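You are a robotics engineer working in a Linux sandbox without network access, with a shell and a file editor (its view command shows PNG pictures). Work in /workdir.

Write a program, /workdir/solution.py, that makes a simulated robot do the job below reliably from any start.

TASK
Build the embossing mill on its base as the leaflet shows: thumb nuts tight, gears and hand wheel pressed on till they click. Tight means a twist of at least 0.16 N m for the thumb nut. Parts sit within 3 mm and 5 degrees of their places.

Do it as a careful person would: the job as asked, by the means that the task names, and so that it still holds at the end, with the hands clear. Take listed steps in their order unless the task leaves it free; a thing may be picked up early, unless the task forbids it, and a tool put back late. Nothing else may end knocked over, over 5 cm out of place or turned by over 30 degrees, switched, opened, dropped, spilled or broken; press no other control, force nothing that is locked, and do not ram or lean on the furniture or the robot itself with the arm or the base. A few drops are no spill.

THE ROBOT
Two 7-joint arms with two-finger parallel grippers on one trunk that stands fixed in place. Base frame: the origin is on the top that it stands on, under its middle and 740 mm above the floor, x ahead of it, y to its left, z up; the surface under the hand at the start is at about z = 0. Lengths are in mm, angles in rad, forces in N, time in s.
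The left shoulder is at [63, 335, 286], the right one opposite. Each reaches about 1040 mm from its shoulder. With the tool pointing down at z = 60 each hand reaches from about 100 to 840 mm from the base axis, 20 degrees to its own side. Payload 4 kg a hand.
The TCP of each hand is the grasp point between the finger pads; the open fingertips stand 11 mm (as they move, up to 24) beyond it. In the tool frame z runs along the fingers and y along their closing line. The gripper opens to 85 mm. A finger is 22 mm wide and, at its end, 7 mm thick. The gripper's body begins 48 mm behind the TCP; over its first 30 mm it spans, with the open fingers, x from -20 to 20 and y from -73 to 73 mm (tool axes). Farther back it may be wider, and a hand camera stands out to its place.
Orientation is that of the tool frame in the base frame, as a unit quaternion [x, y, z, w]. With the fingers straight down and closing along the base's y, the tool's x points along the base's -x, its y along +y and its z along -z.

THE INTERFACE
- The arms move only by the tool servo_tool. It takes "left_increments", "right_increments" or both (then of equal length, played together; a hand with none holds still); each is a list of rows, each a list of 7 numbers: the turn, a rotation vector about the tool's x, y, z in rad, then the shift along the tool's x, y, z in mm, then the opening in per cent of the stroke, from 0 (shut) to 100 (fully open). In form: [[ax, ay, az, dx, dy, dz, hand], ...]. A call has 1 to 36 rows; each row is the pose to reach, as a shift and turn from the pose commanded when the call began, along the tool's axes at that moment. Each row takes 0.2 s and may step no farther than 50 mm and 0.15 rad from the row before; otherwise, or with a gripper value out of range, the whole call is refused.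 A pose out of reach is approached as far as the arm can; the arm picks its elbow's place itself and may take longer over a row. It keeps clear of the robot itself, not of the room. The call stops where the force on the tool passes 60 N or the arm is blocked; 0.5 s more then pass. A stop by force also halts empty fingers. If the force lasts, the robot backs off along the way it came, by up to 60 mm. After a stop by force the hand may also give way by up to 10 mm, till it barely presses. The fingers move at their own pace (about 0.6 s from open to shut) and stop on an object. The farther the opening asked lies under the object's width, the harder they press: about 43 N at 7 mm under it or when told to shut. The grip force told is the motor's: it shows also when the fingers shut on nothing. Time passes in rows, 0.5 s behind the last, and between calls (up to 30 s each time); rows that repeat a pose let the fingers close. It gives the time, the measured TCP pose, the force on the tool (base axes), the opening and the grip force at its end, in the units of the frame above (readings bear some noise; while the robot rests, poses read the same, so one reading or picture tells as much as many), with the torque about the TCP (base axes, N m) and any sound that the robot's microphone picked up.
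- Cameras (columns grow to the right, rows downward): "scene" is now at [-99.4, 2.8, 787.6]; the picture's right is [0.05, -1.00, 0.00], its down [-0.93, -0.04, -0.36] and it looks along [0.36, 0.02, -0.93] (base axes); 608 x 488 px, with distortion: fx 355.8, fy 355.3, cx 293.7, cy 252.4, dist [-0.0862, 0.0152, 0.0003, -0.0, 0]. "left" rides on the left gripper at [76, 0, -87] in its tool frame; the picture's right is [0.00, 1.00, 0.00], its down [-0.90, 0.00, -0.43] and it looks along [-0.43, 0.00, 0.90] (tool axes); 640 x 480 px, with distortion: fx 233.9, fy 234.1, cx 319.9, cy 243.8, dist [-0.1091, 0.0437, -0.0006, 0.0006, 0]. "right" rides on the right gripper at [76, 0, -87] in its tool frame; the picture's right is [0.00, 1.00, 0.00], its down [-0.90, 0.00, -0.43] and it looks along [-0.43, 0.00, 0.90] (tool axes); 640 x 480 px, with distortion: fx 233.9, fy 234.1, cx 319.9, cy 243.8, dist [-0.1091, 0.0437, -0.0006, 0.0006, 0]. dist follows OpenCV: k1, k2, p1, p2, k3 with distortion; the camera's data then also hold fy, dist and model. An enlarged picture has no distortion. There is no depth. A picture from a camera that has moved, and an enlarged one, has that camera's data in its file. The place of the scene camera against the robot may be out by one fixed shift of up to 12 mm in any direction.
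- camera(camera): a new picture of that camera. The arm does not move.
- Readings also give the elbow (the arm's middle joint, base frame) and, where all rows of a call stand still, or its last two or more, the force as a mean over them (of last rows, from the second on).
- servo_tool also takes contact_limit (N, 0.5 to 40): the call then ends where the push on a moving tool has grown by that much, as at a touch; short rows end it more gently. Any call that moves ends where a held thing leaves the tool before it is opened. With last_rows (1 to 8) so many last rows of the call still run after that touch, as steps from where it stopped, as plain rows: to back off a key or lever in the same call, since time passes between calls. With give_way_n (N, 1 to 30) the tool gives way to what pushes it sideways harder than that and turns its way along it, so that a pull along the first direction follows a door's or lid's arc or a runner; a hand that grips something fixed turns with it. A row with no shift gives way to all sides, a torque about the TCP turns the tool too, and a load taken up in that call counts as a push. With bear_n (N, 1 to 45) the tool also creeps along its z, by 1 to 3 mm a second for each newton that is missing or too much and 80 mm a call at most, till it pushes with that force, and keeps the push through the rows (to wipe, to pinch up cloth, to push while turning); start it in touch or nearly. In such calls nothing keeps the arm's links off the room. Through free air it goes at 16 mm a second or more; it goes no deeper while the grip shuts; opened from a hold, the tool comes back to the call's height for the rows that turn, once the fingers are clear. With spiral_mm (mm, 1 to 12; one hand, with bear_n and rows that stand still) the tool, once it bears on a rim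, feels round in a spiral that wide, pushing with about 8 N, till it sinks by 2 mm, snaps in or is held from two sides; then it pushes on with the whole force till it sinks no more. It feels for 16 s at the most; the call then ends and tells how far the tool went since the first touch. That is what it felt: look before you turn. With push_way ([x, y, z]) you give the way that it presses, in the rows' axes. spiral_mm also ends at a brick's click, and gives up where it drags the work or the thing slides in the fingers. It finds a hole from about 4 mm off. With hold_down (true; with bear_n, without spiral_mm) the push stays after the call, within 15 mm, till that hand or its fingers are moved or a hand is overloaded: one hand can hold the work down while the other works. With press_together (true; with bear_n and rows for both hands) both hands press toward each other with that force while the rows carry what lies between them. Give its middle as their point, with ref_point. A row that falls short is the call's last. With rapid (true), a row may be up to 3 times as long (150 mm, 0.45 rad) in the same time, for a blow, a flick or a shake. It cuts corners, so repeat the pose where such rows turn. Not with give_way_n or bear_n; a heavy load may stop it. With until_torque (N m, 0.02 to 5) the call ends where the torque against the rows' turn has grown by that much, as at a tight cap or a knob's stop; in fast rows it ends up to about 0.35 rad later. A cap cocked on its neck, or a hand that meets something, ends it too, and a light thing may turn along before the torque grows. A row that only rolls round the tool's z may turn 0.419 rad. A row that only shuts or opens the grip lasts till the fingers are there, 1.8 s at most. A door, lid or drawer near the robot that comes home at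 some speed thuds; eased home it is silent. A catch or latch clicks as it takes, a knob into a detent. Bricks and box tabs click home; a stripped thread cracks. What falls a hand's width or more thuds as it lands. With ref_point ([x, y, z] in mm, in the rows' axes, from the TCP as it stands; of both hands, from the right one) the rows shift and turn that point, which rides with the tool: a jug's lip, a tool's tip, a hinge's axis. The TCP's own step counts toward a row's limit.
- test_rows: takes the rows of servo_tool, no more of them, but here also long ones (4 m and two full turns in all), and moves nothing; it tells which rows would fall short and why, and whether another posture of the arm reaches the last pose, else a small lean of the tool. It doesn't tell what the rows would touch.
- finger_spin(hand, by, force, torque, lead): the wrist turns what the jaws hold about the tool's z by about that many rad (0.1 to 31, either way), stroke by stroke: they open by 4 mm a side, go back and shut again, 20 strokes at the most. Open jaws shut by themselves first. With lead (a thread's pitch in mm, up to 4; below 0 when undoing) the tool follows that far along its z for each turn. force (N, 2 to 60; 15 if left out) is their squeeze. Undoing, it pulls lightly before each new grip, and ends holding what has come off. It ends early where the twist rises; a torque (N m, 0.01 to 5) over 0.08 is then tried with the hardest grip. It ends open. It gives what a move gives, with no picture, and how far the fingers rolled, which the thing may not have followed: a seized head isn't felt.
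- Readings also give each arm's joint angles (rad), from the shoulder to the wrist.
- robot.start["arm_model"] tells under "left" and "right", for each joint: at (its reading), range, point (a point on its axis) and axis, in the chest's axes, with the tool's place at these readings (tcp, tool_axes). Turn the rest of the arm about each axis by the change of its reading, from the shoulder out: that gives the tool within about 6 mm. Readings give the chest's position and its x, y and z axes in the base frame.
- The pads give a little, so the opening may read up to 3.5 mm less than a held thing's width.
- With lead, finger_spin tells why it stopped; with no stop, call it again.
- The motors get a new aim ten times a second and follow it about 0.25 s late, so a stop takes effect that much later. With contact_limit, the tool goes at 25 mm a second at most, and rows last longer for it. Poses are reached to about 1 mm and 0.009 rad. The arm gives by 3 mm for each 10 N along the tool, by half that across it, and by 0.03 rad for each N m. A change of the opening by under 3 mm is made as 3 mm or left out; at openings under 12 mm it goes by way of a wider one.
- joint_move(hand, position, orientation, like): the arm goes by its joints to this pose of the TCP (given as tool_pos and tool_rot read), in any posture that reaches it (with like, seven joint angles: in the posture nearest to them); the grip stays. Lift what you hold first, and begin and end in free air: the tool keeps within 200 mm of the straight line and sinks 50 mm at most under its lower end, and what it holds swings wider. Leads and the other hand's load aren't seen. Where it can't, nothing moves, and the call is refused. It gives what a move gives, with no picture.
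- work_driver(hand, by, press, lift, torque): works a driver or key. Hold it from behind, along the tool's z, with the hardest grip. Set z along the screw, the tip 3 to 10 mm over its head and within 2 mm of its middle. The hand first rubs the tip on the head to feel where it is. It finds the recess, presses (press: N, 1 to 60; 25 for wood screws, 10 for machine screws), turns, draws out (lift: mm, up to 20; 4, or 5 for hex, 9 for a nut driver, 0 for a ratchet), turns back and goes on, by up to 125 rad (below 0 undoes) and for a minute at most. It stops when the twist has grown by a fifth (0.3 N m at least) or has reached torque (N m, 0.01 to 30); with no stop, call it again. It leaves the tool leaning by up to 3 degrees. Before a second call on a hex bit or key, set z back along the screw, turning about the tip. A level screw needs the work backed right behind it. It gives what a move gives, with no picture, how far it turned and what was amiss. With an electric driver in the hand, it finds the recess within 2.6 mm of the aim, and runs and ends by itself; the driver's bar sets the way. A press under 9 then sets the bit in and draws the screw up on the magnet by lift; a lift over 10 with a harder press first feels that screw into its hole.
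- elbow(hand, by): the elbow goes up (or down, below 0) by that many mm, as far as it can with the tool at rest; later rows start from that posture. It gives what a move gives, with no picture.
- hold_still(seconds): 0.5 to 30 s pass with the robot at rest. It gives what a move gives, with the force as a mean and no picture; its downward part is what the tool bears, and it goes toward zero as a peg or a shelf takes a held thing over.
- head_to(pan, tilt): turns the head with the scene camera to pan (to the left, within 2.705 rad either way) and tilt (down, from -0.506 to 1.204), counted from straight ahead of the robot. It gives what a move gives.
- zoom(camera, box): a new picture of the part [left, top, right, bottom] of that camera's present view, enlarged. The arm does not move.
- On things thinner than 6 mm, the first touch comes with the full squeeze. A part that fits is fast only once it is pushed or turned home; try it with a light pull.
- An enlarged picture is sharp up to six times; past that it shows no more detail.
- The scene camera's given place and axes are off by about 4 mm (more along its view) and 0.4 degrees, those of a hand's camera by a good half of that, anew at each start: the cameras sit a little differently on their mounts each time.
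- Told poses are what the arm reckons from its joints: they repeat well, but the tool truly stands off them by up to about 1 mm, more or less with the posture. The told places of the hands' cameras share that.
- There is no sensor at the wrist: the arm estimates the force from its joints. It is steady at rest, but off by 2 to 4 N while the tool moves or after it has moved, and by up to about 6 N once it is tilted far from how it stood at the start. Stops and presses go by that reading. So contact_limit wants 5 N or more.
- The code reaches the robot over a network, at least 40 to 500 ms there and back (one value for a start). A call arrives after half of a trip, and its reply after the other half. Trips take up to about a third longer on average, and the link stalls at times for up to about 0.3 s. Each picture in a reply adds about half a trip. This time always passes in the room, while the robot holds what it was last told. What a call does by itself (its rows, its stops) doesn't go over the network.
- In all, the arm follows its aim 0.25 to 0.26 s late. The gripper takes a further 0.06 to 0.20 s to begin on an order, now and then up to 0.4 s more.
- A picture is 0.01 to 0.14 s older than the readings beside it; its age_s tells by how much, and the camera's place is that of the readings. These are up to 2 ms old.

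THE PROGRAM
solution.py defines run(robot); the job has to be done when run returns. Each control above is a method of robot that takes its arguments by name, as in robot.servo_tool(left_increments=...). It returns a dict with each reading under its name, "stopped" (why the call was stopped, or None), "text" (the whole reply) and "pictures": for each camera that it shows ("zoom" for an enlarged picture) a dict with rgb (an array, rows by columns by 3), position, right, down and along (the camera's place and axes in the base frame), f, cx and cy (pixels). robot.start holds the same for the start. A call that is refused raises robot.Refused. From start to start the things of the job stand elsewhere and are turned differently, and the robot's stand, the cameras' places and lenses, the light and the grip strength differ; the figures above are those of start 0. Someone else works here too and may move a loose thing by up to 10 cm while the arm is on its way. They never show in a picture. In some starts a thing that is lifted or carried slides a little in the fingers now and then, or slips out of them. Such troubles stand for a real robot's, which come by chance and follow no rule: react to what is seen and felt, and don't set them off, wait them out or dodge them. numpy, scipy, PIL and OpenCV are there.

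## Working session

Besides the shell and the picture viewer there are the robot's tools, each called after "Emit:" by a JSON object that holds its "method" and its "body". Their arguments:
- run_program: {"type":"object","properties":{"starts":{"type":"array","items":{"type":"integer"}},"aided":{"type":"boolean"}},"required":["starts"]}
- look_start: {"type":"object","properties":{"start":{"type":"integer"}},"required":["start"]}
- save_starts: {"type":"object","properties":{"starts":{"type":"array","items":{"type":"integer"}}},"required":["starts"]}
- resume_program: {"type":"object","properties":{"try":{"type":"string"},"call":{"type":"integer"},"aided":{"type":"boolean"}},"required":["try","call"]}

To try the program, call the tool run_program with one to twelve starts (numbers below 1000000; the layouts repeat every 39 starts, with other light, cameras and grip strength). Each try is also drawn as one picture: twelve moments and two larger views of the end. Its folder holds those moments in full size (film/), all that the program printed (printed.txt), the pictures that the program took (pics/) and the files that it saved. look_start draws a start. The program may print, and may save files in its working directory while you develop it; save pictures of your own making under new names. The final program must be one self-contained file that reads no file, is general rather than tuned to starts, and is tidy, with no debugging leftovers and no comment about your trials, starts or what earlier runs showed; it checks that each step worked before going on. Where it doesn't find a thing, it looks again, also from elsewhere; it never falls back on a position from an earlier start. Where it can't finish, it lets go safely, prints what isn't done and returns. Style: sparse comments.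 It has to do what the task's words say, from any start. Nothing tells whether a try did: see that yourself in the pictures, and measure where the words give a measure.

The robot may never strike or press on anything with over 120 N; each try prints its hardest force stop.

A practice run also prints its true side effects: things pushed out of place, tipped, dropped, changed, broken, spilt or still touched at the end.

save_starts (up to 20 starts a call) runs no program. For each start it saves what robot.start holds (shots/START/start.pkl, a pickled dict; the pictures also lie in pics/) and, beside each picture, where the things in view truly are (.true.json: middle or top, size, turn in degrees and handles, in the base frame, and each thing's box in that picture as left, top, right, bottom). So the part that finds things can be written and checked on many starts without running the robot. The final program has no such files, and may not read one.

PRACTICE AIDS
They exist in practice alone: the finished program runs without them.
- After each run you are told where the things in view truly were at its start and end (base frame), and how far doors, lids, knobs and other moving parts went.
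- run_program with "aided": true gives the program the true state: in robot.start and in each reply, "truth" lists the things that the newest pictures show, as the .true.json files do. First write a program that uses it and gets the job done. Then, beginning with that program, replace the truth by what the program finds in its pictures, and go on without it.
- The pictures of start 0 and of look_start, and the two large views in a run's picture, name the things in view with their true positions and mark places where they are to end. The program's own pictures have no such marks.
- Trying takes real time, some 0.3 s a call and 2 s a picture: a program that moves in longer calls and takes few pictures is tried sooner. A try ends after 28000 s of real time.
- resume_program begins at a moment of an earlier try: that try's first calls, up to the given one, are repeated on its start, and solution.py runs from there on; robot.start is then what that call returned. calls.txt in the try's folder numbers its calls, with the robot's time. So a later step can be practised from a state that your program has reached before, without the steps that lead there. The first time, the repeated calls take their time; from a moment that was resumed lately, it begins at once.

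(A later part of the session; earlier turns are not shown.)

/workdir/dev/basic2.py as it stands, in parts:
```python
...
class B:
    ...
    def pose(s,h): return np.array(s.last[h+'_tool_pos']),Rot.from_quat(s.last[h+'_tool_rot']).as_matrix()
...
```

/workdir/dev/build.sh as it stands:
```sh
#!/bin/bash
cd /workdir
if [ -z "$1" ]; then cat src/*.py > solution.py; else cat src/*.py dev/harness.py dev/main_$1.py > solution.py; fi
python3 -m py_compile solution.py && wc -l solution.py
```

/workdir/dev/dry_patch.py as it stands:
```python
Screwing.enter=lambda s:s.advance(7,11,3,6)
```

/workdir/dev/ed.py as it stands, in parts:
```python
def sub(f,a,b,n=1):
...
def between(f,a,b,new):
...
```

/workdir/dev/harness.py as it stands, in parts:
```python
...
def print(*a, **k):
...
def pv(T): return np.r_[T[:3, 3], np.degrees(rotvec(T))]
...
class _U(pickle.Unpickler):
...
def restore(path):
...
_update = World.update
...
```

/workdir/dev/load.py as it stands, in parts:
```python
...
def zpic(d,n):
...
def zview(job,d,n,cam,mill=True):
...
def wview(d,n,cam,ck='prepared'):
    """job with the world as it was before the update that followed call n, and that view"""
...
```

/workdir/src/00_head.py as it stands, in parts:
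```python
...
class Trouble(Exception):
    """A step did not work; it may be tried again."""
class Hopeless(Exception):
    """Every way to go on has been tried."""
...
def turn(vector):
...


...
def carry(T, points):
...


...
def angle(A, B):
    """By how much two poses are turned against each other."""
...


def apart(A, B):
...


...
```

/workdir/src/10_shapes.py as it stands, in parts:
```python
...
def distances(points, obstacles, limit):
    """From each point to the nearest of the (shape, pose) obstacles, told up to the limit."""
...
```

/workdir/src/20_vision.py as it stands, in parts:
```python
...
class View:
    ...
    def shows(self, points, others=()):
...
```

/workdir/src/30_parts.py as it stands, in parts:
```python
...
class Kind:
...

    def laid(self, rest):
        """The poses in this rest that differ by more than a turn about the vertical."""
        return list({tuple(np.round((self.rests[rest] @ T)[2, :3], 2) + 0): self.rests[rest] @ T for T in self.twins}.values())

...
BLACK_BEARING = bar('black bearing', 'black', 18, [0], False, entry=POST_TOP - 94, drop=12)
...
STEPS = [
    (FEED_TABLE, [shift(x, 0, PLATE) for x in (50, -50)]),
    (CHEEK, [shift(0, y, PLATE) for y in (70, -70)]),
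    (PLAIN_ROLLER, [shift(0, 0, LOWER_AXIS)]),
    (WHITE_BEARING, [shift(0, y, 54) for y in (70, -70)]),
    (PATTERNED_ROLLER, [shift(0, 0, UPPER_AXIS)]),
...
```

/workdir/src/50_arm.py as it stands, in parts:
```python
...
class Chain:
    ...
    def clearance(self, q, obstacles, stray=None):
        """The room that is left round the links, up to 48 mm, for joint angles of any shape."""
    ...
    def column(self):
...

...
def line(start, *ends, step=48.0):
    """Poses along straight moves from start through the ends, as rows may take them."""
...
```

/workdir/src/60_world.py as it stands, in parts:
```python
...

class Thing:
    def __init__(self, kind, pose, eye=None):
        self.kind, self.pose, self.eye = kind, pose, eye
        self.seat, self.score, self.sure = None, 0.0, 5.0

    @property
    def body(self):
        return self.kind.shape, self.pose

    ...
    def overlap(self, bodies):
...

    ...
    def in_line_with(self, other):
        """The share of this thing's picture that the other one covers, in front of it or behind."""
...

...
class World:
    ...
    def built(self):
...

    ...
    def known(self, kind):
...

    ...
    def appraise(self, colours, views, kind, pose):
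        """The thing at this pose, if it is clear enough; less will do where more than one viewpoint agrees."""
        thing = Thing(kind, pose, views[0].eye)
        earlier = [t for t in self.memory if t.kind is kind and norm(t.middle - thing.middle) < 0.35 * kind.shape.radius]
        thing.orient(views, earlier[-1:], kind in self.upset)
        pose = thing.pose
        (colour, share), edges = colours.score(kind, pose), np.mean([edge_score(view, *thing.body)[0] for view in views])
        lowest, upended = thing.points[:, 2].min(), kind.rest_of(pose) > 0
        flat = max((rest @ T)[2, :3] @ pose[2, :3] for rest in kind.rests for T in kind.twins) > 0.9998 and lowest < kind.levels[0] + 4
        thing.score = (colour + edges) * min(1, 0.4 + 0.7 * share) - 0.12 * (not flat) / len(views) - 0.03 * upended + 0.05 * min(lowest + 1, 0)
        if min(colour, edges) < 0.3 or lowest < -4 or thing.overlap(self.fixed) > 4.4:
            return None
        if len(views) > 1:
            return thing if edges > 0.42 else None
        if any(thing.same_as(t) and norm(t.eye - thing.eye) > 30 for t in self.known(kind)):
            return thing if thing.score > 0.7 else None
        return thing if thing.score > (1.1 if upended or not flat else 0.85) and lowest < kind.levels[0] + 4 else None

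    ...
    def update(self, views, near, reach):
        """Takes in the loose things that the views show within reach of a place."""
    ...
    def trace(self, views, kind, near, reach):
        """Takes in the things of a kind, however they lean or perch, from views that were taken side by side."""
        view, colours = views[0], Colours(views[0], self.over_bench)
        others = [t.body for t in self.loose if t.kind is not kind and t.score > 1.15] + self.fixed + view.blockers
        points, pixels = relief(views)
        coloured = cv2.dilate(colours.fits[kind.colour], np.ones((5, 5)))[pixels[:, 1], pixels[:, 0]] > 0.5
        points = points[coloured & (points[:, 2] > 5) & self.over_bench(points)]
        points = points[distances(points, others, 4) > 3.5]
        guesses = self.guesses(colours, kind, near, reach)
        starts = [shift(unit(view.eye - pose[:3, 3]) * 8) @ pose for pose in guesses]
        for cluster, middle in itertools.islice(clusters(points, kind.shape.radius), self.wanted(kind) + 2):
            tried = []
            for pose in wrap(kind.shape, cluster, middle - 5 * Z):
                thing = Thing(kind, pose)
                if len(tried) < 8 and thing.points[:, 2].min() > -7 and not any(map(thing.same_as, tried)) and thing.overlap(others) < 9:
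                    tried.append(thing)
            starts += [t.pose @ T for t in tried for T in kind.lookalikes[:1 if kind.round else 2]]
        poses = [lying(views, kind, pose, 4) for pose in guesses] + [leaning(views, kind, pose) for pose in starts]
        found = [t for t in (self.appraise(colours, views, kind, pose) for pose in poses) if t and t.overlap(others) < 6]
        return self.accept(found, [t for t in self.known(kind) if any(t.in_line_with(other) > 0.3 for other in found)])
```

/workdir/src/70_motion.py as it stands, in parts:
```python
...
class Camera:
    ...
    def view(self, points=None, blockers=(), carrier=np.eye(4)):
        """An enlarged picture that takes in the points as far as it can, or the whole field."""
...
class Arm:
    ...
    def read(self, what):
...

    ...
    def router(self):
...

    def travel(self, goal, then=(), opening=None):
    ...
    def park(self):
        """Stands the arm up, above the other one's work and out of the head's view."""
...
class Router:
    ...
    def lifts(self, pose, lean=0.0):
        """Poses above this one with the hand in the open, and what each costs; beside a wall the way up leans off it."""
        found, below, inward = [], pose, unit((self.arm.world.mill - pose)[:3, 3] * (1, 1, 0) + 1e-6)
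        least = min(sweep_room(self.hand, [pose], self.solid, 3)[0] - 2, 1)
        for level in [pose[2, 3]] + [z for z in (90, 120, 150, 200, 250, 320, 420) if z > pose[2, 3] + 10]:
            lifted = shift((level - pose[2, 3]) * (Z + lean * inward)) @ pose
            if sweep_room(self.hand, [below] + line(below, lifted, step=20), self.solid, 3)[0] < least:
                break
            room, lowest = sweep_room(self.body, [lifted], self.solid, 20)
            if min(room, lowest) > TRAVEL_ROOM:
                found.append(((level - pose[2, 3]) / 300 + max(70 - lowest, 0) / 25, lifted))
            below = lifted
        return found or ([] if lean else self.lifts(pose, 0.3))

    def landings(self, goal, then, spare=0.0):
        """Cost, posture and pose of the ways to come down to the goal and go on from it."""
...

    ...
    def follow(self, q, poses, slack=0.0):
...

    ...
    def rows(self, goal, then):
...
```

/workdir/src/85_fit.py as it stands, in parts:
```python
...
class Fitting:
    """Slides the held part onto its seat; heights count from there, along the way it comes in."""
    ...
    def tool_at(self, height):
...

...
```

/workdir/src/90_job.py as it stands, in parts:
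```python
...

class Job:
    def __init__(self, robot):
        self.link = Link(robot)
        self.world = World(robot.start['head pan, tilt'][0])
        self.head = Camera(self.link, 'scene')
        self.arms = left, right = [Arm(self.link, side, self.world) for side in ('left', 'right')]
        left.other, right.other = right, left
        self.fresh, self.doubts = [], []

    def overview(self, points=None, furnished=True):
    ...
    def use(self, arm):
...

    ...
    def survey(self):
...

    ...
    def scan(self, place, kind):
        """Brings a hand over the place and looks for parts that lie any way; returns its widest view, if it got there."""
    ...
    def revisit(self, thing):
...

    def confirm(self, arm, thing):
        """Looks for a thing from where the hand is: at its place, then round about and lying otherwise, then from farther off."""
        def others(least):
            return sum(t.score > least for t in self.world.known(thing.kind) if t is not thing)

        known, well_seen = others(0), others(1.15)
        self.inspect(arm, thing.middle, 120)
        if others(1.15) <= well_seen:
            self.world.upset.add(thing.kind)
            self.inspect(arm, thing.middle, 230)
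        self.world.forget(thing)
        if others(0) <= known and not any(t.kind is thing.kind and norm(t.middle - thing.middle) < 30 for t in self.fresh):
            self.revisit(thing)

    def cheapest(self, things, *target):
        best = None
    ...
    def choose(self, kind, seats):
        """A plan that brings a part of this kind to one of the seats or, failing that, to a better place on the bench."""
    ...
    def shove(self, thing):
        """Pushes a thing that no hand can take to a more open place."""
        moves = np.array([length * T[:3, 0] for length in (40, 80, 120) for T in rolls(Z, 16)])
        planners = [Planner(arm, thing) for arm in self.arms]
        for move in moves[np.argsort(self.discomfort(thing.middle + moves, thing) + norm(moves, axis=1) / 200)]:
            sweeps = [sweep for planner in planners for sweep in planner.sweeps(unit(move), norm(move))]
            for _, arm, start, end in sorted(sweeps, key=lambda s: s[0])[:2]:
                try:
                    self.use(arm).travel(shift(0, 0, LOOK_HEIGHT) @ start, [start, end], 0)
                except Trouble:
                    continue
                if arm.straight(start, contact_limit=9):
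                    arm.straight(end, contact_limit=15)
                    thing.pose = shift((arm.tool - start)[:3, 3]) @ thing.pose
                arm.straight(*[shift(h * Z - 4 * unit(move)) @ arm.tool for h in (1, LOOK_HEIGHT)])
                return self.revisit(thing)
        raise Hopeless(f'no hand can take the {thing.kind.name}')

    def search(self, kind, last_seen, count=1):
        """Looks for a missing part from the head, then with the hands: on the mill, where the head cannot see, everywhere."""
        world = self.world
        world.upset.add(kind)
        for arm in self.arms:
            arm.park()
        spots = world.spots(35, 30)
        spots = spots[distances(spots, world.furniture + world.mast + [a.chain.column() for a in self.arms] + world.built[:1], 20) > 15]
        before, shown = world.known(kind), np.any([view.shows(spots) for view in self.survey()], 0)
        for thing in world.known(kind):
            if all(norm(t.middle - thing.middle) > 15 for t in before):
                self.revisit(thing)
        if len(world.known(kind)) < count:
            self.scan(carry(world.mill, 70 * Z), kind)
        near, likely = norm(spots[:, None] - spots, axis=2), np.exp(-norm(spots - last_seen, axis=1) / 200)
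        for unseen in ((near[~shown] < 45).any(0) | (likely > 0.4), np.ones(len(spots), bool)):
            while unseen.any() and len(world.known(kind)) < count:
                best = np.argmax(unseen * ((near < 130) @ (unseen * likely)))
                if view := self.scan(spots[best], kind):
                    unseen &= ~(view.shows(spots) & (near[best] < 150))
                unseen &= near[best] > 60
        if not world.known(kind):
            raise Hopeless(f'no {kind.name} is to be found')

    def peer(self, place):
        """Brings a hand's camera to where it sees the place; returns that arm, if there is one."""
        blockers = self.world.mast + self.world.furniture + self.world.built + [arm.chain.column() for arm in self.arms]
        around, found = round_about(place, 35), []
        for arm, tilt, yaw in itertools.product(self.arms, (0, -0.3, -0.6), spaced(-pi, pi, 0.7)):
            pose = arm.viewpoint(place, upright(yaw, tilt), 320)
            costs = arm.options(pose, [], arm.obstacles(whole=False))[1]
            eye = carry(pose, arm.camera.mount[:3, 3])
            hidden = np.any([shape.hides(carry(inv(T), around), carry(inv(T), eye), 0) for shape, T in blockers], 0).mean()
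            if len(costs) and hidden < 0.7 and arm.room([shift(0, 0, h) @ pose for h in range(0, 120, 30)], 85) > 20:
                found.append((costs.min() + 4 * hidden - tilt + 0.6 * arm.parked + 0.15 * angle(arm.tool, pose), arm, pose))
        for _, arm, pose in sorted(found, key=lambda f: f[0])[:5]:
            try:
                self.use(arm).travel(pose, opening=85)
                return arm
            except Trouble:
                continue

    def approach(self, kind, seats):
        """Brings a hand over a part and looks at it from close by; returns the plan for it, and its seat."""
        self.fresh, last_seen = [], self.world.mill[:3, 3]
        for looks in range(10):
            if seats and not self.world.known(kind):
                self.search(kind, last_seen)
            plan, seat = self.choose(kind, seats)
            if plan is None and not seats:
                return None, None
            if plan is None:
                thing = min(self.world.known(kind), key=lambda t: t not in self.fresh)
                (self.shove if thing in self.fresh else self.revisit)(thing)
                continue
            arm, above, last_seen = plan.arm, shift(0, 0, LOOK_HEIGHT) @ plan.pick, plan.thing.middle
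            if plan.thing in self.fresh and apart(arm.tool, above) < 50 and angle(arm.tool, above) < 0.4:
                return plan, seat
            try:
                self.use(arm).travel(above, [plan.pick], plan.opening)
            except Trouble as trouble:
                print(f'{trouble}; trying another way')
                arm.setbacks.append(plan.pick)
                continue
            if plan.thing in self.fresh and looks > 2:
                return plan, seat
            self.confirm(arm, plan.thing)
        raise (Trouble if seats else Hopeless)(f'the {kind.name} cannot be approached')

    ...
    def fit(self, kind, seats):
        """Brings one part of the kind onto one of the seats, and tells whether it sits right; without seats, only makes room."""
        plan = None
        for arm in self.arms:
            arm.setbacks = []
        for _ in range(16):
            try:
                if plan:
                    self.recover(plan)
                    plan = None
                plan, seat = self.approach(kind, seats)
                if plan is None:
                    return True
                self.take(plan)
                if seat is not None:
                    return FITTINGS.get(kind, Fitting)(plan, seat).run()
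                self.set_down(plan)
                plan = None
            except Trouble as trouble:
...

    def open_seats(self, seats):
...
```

View /workdir/view/a.jpg

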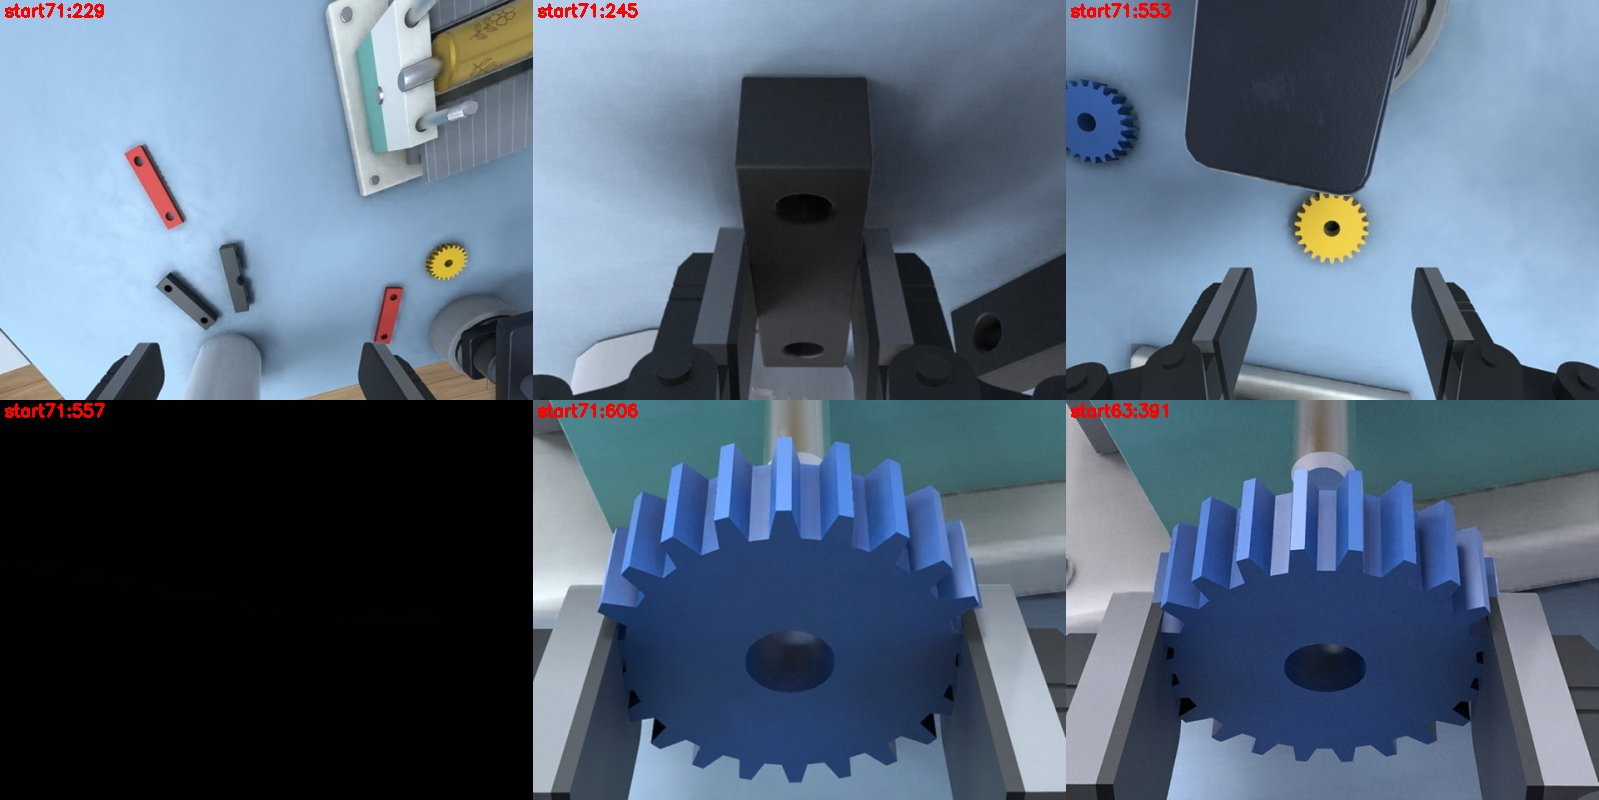

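```bash
cd /workdir && cat > /tmp/t71.py <<'E'
exec(open('dev/load.py').read())
job,v,near,reach=wview('034_start71',241,'left','p8'); w=job.world
_update(w,[v],near,reach); job.fresh=w.known(BLACK_BEARING)
job.arms[1].parked=True; job.arms[0].parked=False
seats=job.open_seats(STEPS[5][1])
plan,seat=job.choose(BLACK_BEARING,seats); arm=plan.arm; print(arm.side,pv(plan.grasp.pose),plan.thing.middle)
job.link.readings.update(zpic('runs/034_start71',245)['readings'])
arm.load,arm.held=plan.thing,inv(arm.tool)@plan.thing.pose; arm.opening=9
f=Fitting(plan,seat); r=arm.router()
print('q',arm.q,'least',r.least,'clear',arm.chain.clearance(arm.q,r.obstacles))
for lean in (0,0.3):
  for c,T in r.lifts(arm.tool,lean):
    tr=arm.chain.follow(arm.q,line(arm.tool,T))[0]
    print(lean,round(c,2),T[:3,3],r.follow(arm.q,line(arm.tool,T)) is not None,arm.chain.clearance(tr,r.obstacles),tr[-1])
print(len(r.landings(f.tool_at(68),[f.tool_at(plan.release)])))
try: print(len(r.rows(f.tool_at(68),[f.tool_at(plan.release)])))
except Trouble as e: print(e)
E
OMP_NUM_THREADS=1 python3 /tmp/t71.py
```

```text
[215 0s r4] choose ('black bearing', 'left', 4.77, 'grasp', array([  8.87,   0.  ,  31.2 , 174.27,  -0.  , -45.04]), 'tilt', 29, 'open', np.float64(36.0), 'rel', 11.0, array([ 0., 70., 94.])) (0.7s)
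left [  8.87   0.    31.2  174.27  -0.   -45.04] [167.1  341.24   8.16]
q [-0.24  0.66  0.05  2.47 -0.16  0.52  0.05] least 10.0 clear 48.0
0 0.69 [175.6 344.8  90. ] True [48. 48. 48.] [-0.21  0.45  0.09  2.43 -0.11  0.77  0.01]
0 0.3 [175.6 344.8 120. ] True [48. 48. 48.] [-0.2   0.35  0.1   2.4  -0.1   0.9  -0.01]
0 0.4 [175.6 344.8 150. ] True [48. 48. 48. 48.] [-0.19  0.25  0.1   2.36 -0.08  1.03 -0.03]
0 0.56 [175.6 344.8 200. ] True [48. 48. 48. 48. 48.] [-0.18  0.12  0.11  2.28 -0.06  1.24 -0.06]
0 1.3 [175.6 344.8 420. ] False [ 48.  48.  48.  48.  48.  48.  48.  48.  48. -inf] [nan nan nan nan nan nan nan]
0.3 0.69 [181.63 328.29  90.  ] True [48. 48. 48.] [-0.16  0.45  0.06  2.43 -0.15  0.77 -0.03]
0.3 0.3 [184.72 319.83 120.  ] True [48. 48. 48.] [-0.13  0.35  0.06  2.39 -0.15  0.9  -0.08]
0.3 0.4 [187.8  311.38 150.  ] True [48. 48. 48. 48.] [-0.1   0.26  0.06  2.35 -0.14  1.03 -0.13]
0.3 0.56 [192.95 297.29 200.  ] True [48. 48. 48. 48. 48.] [-0.05  0.14  0.04  2.26 -0.15  1.23 -0.21]
0.3 0.73 [198.09 283.2  250.  ] True [48. 48. 48. 48. 48. 48.] [-0.02  0.05  0.02  2.15 -0.17  1.42 -0.28]
0.3 0.96 [205.29 263.47 320.  ] True [48. 48. 48. 48. 48. 48. 48. 48.] [ 0.02 -0.02 -0.01  1.97 -0.2   1.66 -0.39]
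0.3 1.3 [215.58 235.29 420.  ] True [48. 48. 48. 48. 48. 48. 48. 48. 48. 48.] [ 0.07 -0.04 -0.06  1.66 -0.26  1.96 -0.56]
33
11
```

```bash
cd /workdir && python3 - <<'E'
exec(open('dev/ed.py').read())
# rollers: pose told with z upward
sub('30_parts.py','''    def laid(self, rest):''','''    def righted(self, pose):
        """A roller looks the same however it is rolled, so its pose is told with z upward."""
        return pose @ turn(Y * np.arctan2(pose[2, 0], pose[2, 2])) if self.shape.solids[0].axis == 1 else pose

    def laid(self, rest):''')
sub('60_world.py','''        thing = Thing(kind, pose, views[0].eye)
        earlier''','''        thing = Thing(kind, kind.righted(pose), views[0].eye)
        earlier''')
# phantoms on things that are well seen
sub('60_world.py','''        others = [t.body for t in self.loose if t.kind is not kind and t.score > 1.15] + self.fixed + view.blockers
''','''        clear = [t for t in self.loose if t.kind is not kind and t.score > WELL_SEEN]
        others = [t.body for t in clear] + self.fixed + view.blockers
''')
sub('60_world.py','''        found = [t for t in (self.appraise(colours, views, kind, pose) for pose in poses) if t and t.overlap(others) < 6]
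''','''        found = [t for t in (self.appraise(colours, views, kind, pose) for pose in poses) if t and t.overlap(others) < 6]
        found = [t for t in found if t.score > WELL_SEEN or all(t.in_line_with(other) < 0.6 for other in clear)]
''')
sub('60_world.py','''class Thing:''','''WELL_SEEN = 1.15


class Thing:''')
sub('70_motion.py','''        return found or ([] if lean else self.lifts(pose, 0.3))''','''        return found + (self.lifts(pose, 0.3) if len(found) < 3 and pose[2, 3] < 200 and not lean else [])''')
f='90_job.py'
sub(f,'others(1.15)','others(WELL_SEEN)',0)
sub(f,'''        self.fresh, self.doubts = [], []
''','''        self.fresh, self.doubts, self.leads, self.peered, self.deadline = [], [], [], [], 0.0
''')
sub(f,'''        raise Hopeless(f'no hand can take the {thing.kind.name}')
''','''        self.revisit(thing)
        raise Trouble(f'no hand can take the {thing.kind.name}')
''')
between(f,'''    def search(self''','''    def peer(self''','''    def promising(self, kind):
        """The parts that are known, but for unclear ones to which a search has led before."""
        return [t for t in self.world.known(kind) if t.score > WELL_SEEN or all(norm(t.middle - lead) > 30 for lead in self.leads)]

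    def search(self, kind, last_seen, count=1):
        """Looks for a missing part from the head, then with the hands: on the mill, where the head cannot see, everywhere."""
        world = self.world
        world.upset.add(kind)
        for arm in self.arms:
            arm.park()
        spots = world.spots(35, 30)
        spots = spots[distances(spots, world.furniture + world.mast + [a.chain.column() for a in self.arms] + world.built[:1], 20) > 15]
        before, shown = world.known(kind), np.any([view.shows(spots) for view in self.survey()], 0)
        for thing in world.known(kind):
            if all(norm(t.middle - thing.middle) > 15 for t in before):
                self.revisit(thing)
        if len(self.promising(kind)) < count:
            self.scan(carry(world.mill, 70 * Z), kind)
        near, likely = norm(spots[:, None] - spots, axis=2), np.exp(-norm(spots - last_seen, axis=1) / 200)
        for unseen in ((near[~shown] < 45).any(0) | (likely > 0.4), np.ones(len(spots), bool)):
            while unseen.any() and len(self.promising(kind)) < count:
                best = np.argmax(unseen * ((near < 130) @ (unseen * likely)))
                if view := self.scan(spots[best], kind):
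                    unseen &= ~(view.shows(spots) & (near[best] < 150))
                unseen &= near[best] > 60
        if not world.known(kind):
            raise Hopeless(f'no {kind.name} is to be found')
        if promising := self.promising(kind):
            world.things = [t for t in world.things if t in promising or t not in world.known(kind)]
        self.leads += [t.middle for t in world.known(kind)]

''')
sub(f,'''        """Brings a hand's camera to where it sees the place; returns that arm, if there is one."""''','''        """Brings a hand's camera to where it sees the place, and has not looked from yet; returns that arm, if there is one."""''')
sub(f,'''                found.append((costs.min() + 4 * hidden - tilt + 0.6 * arm.parked + 0.15 * angle(arm.tool, pose), arm, pose))''','''                again = sum(apart(T, pose) < 50 and angle(T, pose) < 0.8 for T in self.peered)
                found.append((costs.min() + 4 * hidden - tilt + 0.6 * (arm.parked + again) + 0.15 * angle(arm.tool, pose), arm, pose))''')
sub(f,'''                self.use(arm).travel(pose, opening=85)
                return arm''','''                self.use(arm).travel(pose, opening=85)
                self.peered.append(pose)
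                return arm''')
sub(f,'''        for looks in range(10):
            if seats and not''','''        for looks in range(10):
            if self.link.readings['time_s'] > self.deadline:
                raise Hopeless(f'the {kind.name} takes too long')
            if seats and not''')
sub(f,'''        plan = None
        for arm in self.arms:
            arm.setbacks = []
''','''        plan, self.leads, self.peered, self.deadline = None, [], [], self.link.readings['time_s'] + PATIENCE
        for arm in self.arms:
            arm.setbacks = []
''')
sub(f,'''class Job:''','''PATIENCE = 2500.0


class Job:''')
E
grep -n "class Solid" -A28 src/10_shapes.py; grep -n "def axle" -A4 src/10_shapes.py; grep -n "def rod" -A4 src/10_shapes.py
cat > /tmp/t.py <<'E'
exec(open('dev/load.py').read())
def tview(d,n,cam,ck,ns):
    job=restore(f'runs/{d}/{ck}.ck'); w,kind,k,a=_U(open(f'runs/{d}/t{n}.ck','rb')).load(); job.world=w
    for x in job.arms: x.world=w
    for t in w.things:
        if t.seat is not None: t.seat = [x for _, S in STEPS for x in S if np.allclose(x[:3, 3], t.seat[:3, 3])][0]
    return job,[zview(job,'runs/'+d,m,cam) for m in ns],kind,a
job,views,kind,a=tview('034_start69',376,'left','p16',(370,372,374,376)); job.world.trace(views,kind,*a)
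job,views,kind,a=tview('034_start68',238,'left','p4',(232,234,236,238)); job.fresh=job.world.trace(views,kind,*a); job.choose(kind,STEPS[2][1])
E
OMP_NUM_THREADS=1 python3 /tmp/t.py
```

```text
5:class Solid:
6-    """A box, or a cylinder along one axis, given by its bounds."""
7-
8-    def __init__(self, x, y, z, axis=None, edged=True, painted=True):
9-        self.lo, self.hi = np.array([v if np.ndim(v) else (-v, v) for v in (x, y, z)], float).T
10-        self.mid, self.half = (self.lo + self.hi) / 2, (self.hi - self.lo) / 2
11-        self.axis, self.edged, self.painted = axis, edged, painted
12-        if axis is not None:
13-            self.across = [(axis + 1) % 3, (axis + 2) % 3]
14-            self.radius = self.half[self.across[0]]
15-
16-    def distance(self, points):
17-        d = [np.abs(points[..., i] - self.mid[i]) for i in range(3)]
18-        if self.axis is None:
19-            d = [v - h for v, h in zip(d, self.half)]
20-        else:
21-            d = [np.sqrt(sum(d[i] ** 2 for i in self.across)) - self.radius, d[self.axis] - self.half[self.axis]]
22-        return np.sqrt(sum(np.maximum(v, 0) ** 2 for v in d)) + np.minimum(functools.reduce(np.maximum, d), 0)
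23-
24-    def hides(self, points, eye, grow):
25-        start, way = points - self.mid, eye - points + 1e-9
26-        a, b = (-self.half - grow - start) / way, (self.half + grow - start) / way
27-        enter, leave = np.maximum(np.minimum(a, b).max(1), 0), np.minimum(np.maximum(a, b).min(1), 1)
28-        if self.axis is not None:
29-            s, w = start[:, self.across], way[:, self.across]
30-            t = np.clip(-(s * w).sum(1) / (w * w).sum(1), enter, leave)
31-            return (enter < leave) & (norm(s + t[:, None] * w, axis=1) < self.radius + grow)
32-        return enter < leave
33-
76:def axle(radius, y, z=0.0, **more):
77-    return Solid(radius, y, (z - radius, z + radius), axis=1, **more)
78-
79-
80-def segment(a, b, step, trim=0.0):
72:def rod(radius, z, x=0.0, y=0.0, **more):
73-    return Solid((x - radius, x + radius), (y - radius, y + radius), z, axis=2, **more)
74-
75-
76-def axle(radius, y, z=0.0, **more):
[358 0s r3] trace thumb nut 4 [] (3s)
[220 0s r15] trace plain roller 4 [(438.1, 96.4, 20.1, 'r0t1', 1.24)] (12s)
[220 0s r16] choose ('plain roller', 'right', 4.24, 'grasp', array([  0.  , -14.64,  21.27, 126.79, 126.79,  -1.09]), 'tilt', 0, 'open', 47.2, 'rel', 18.0, array([ 0.,  0., 54.])) (0.8s)
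```

```bash
cd /workdir && cp -r src bak/src_035 && echo "dict(drop=0, cap=600, tcap=3000, total=8400)" > dev/cfg.txt && dev/build.sh steps && (OMP_NUM_THREADS=1 timeout 500 python3 dev/dry.py 7 2>&1 | tail -3)
```

```text
2407 solution.py
7 48s 451sim 254calls c4 c4 way1s feed:l feed:l side:l side:l plai:lr21 whit:l whit:r patt:r blac:lt10r11 blac:lr10 pres:l pres:l top:r thum:r thum:r thum:l thum:rt10 yell:rt70 blue:rt73 hand:rt73
```

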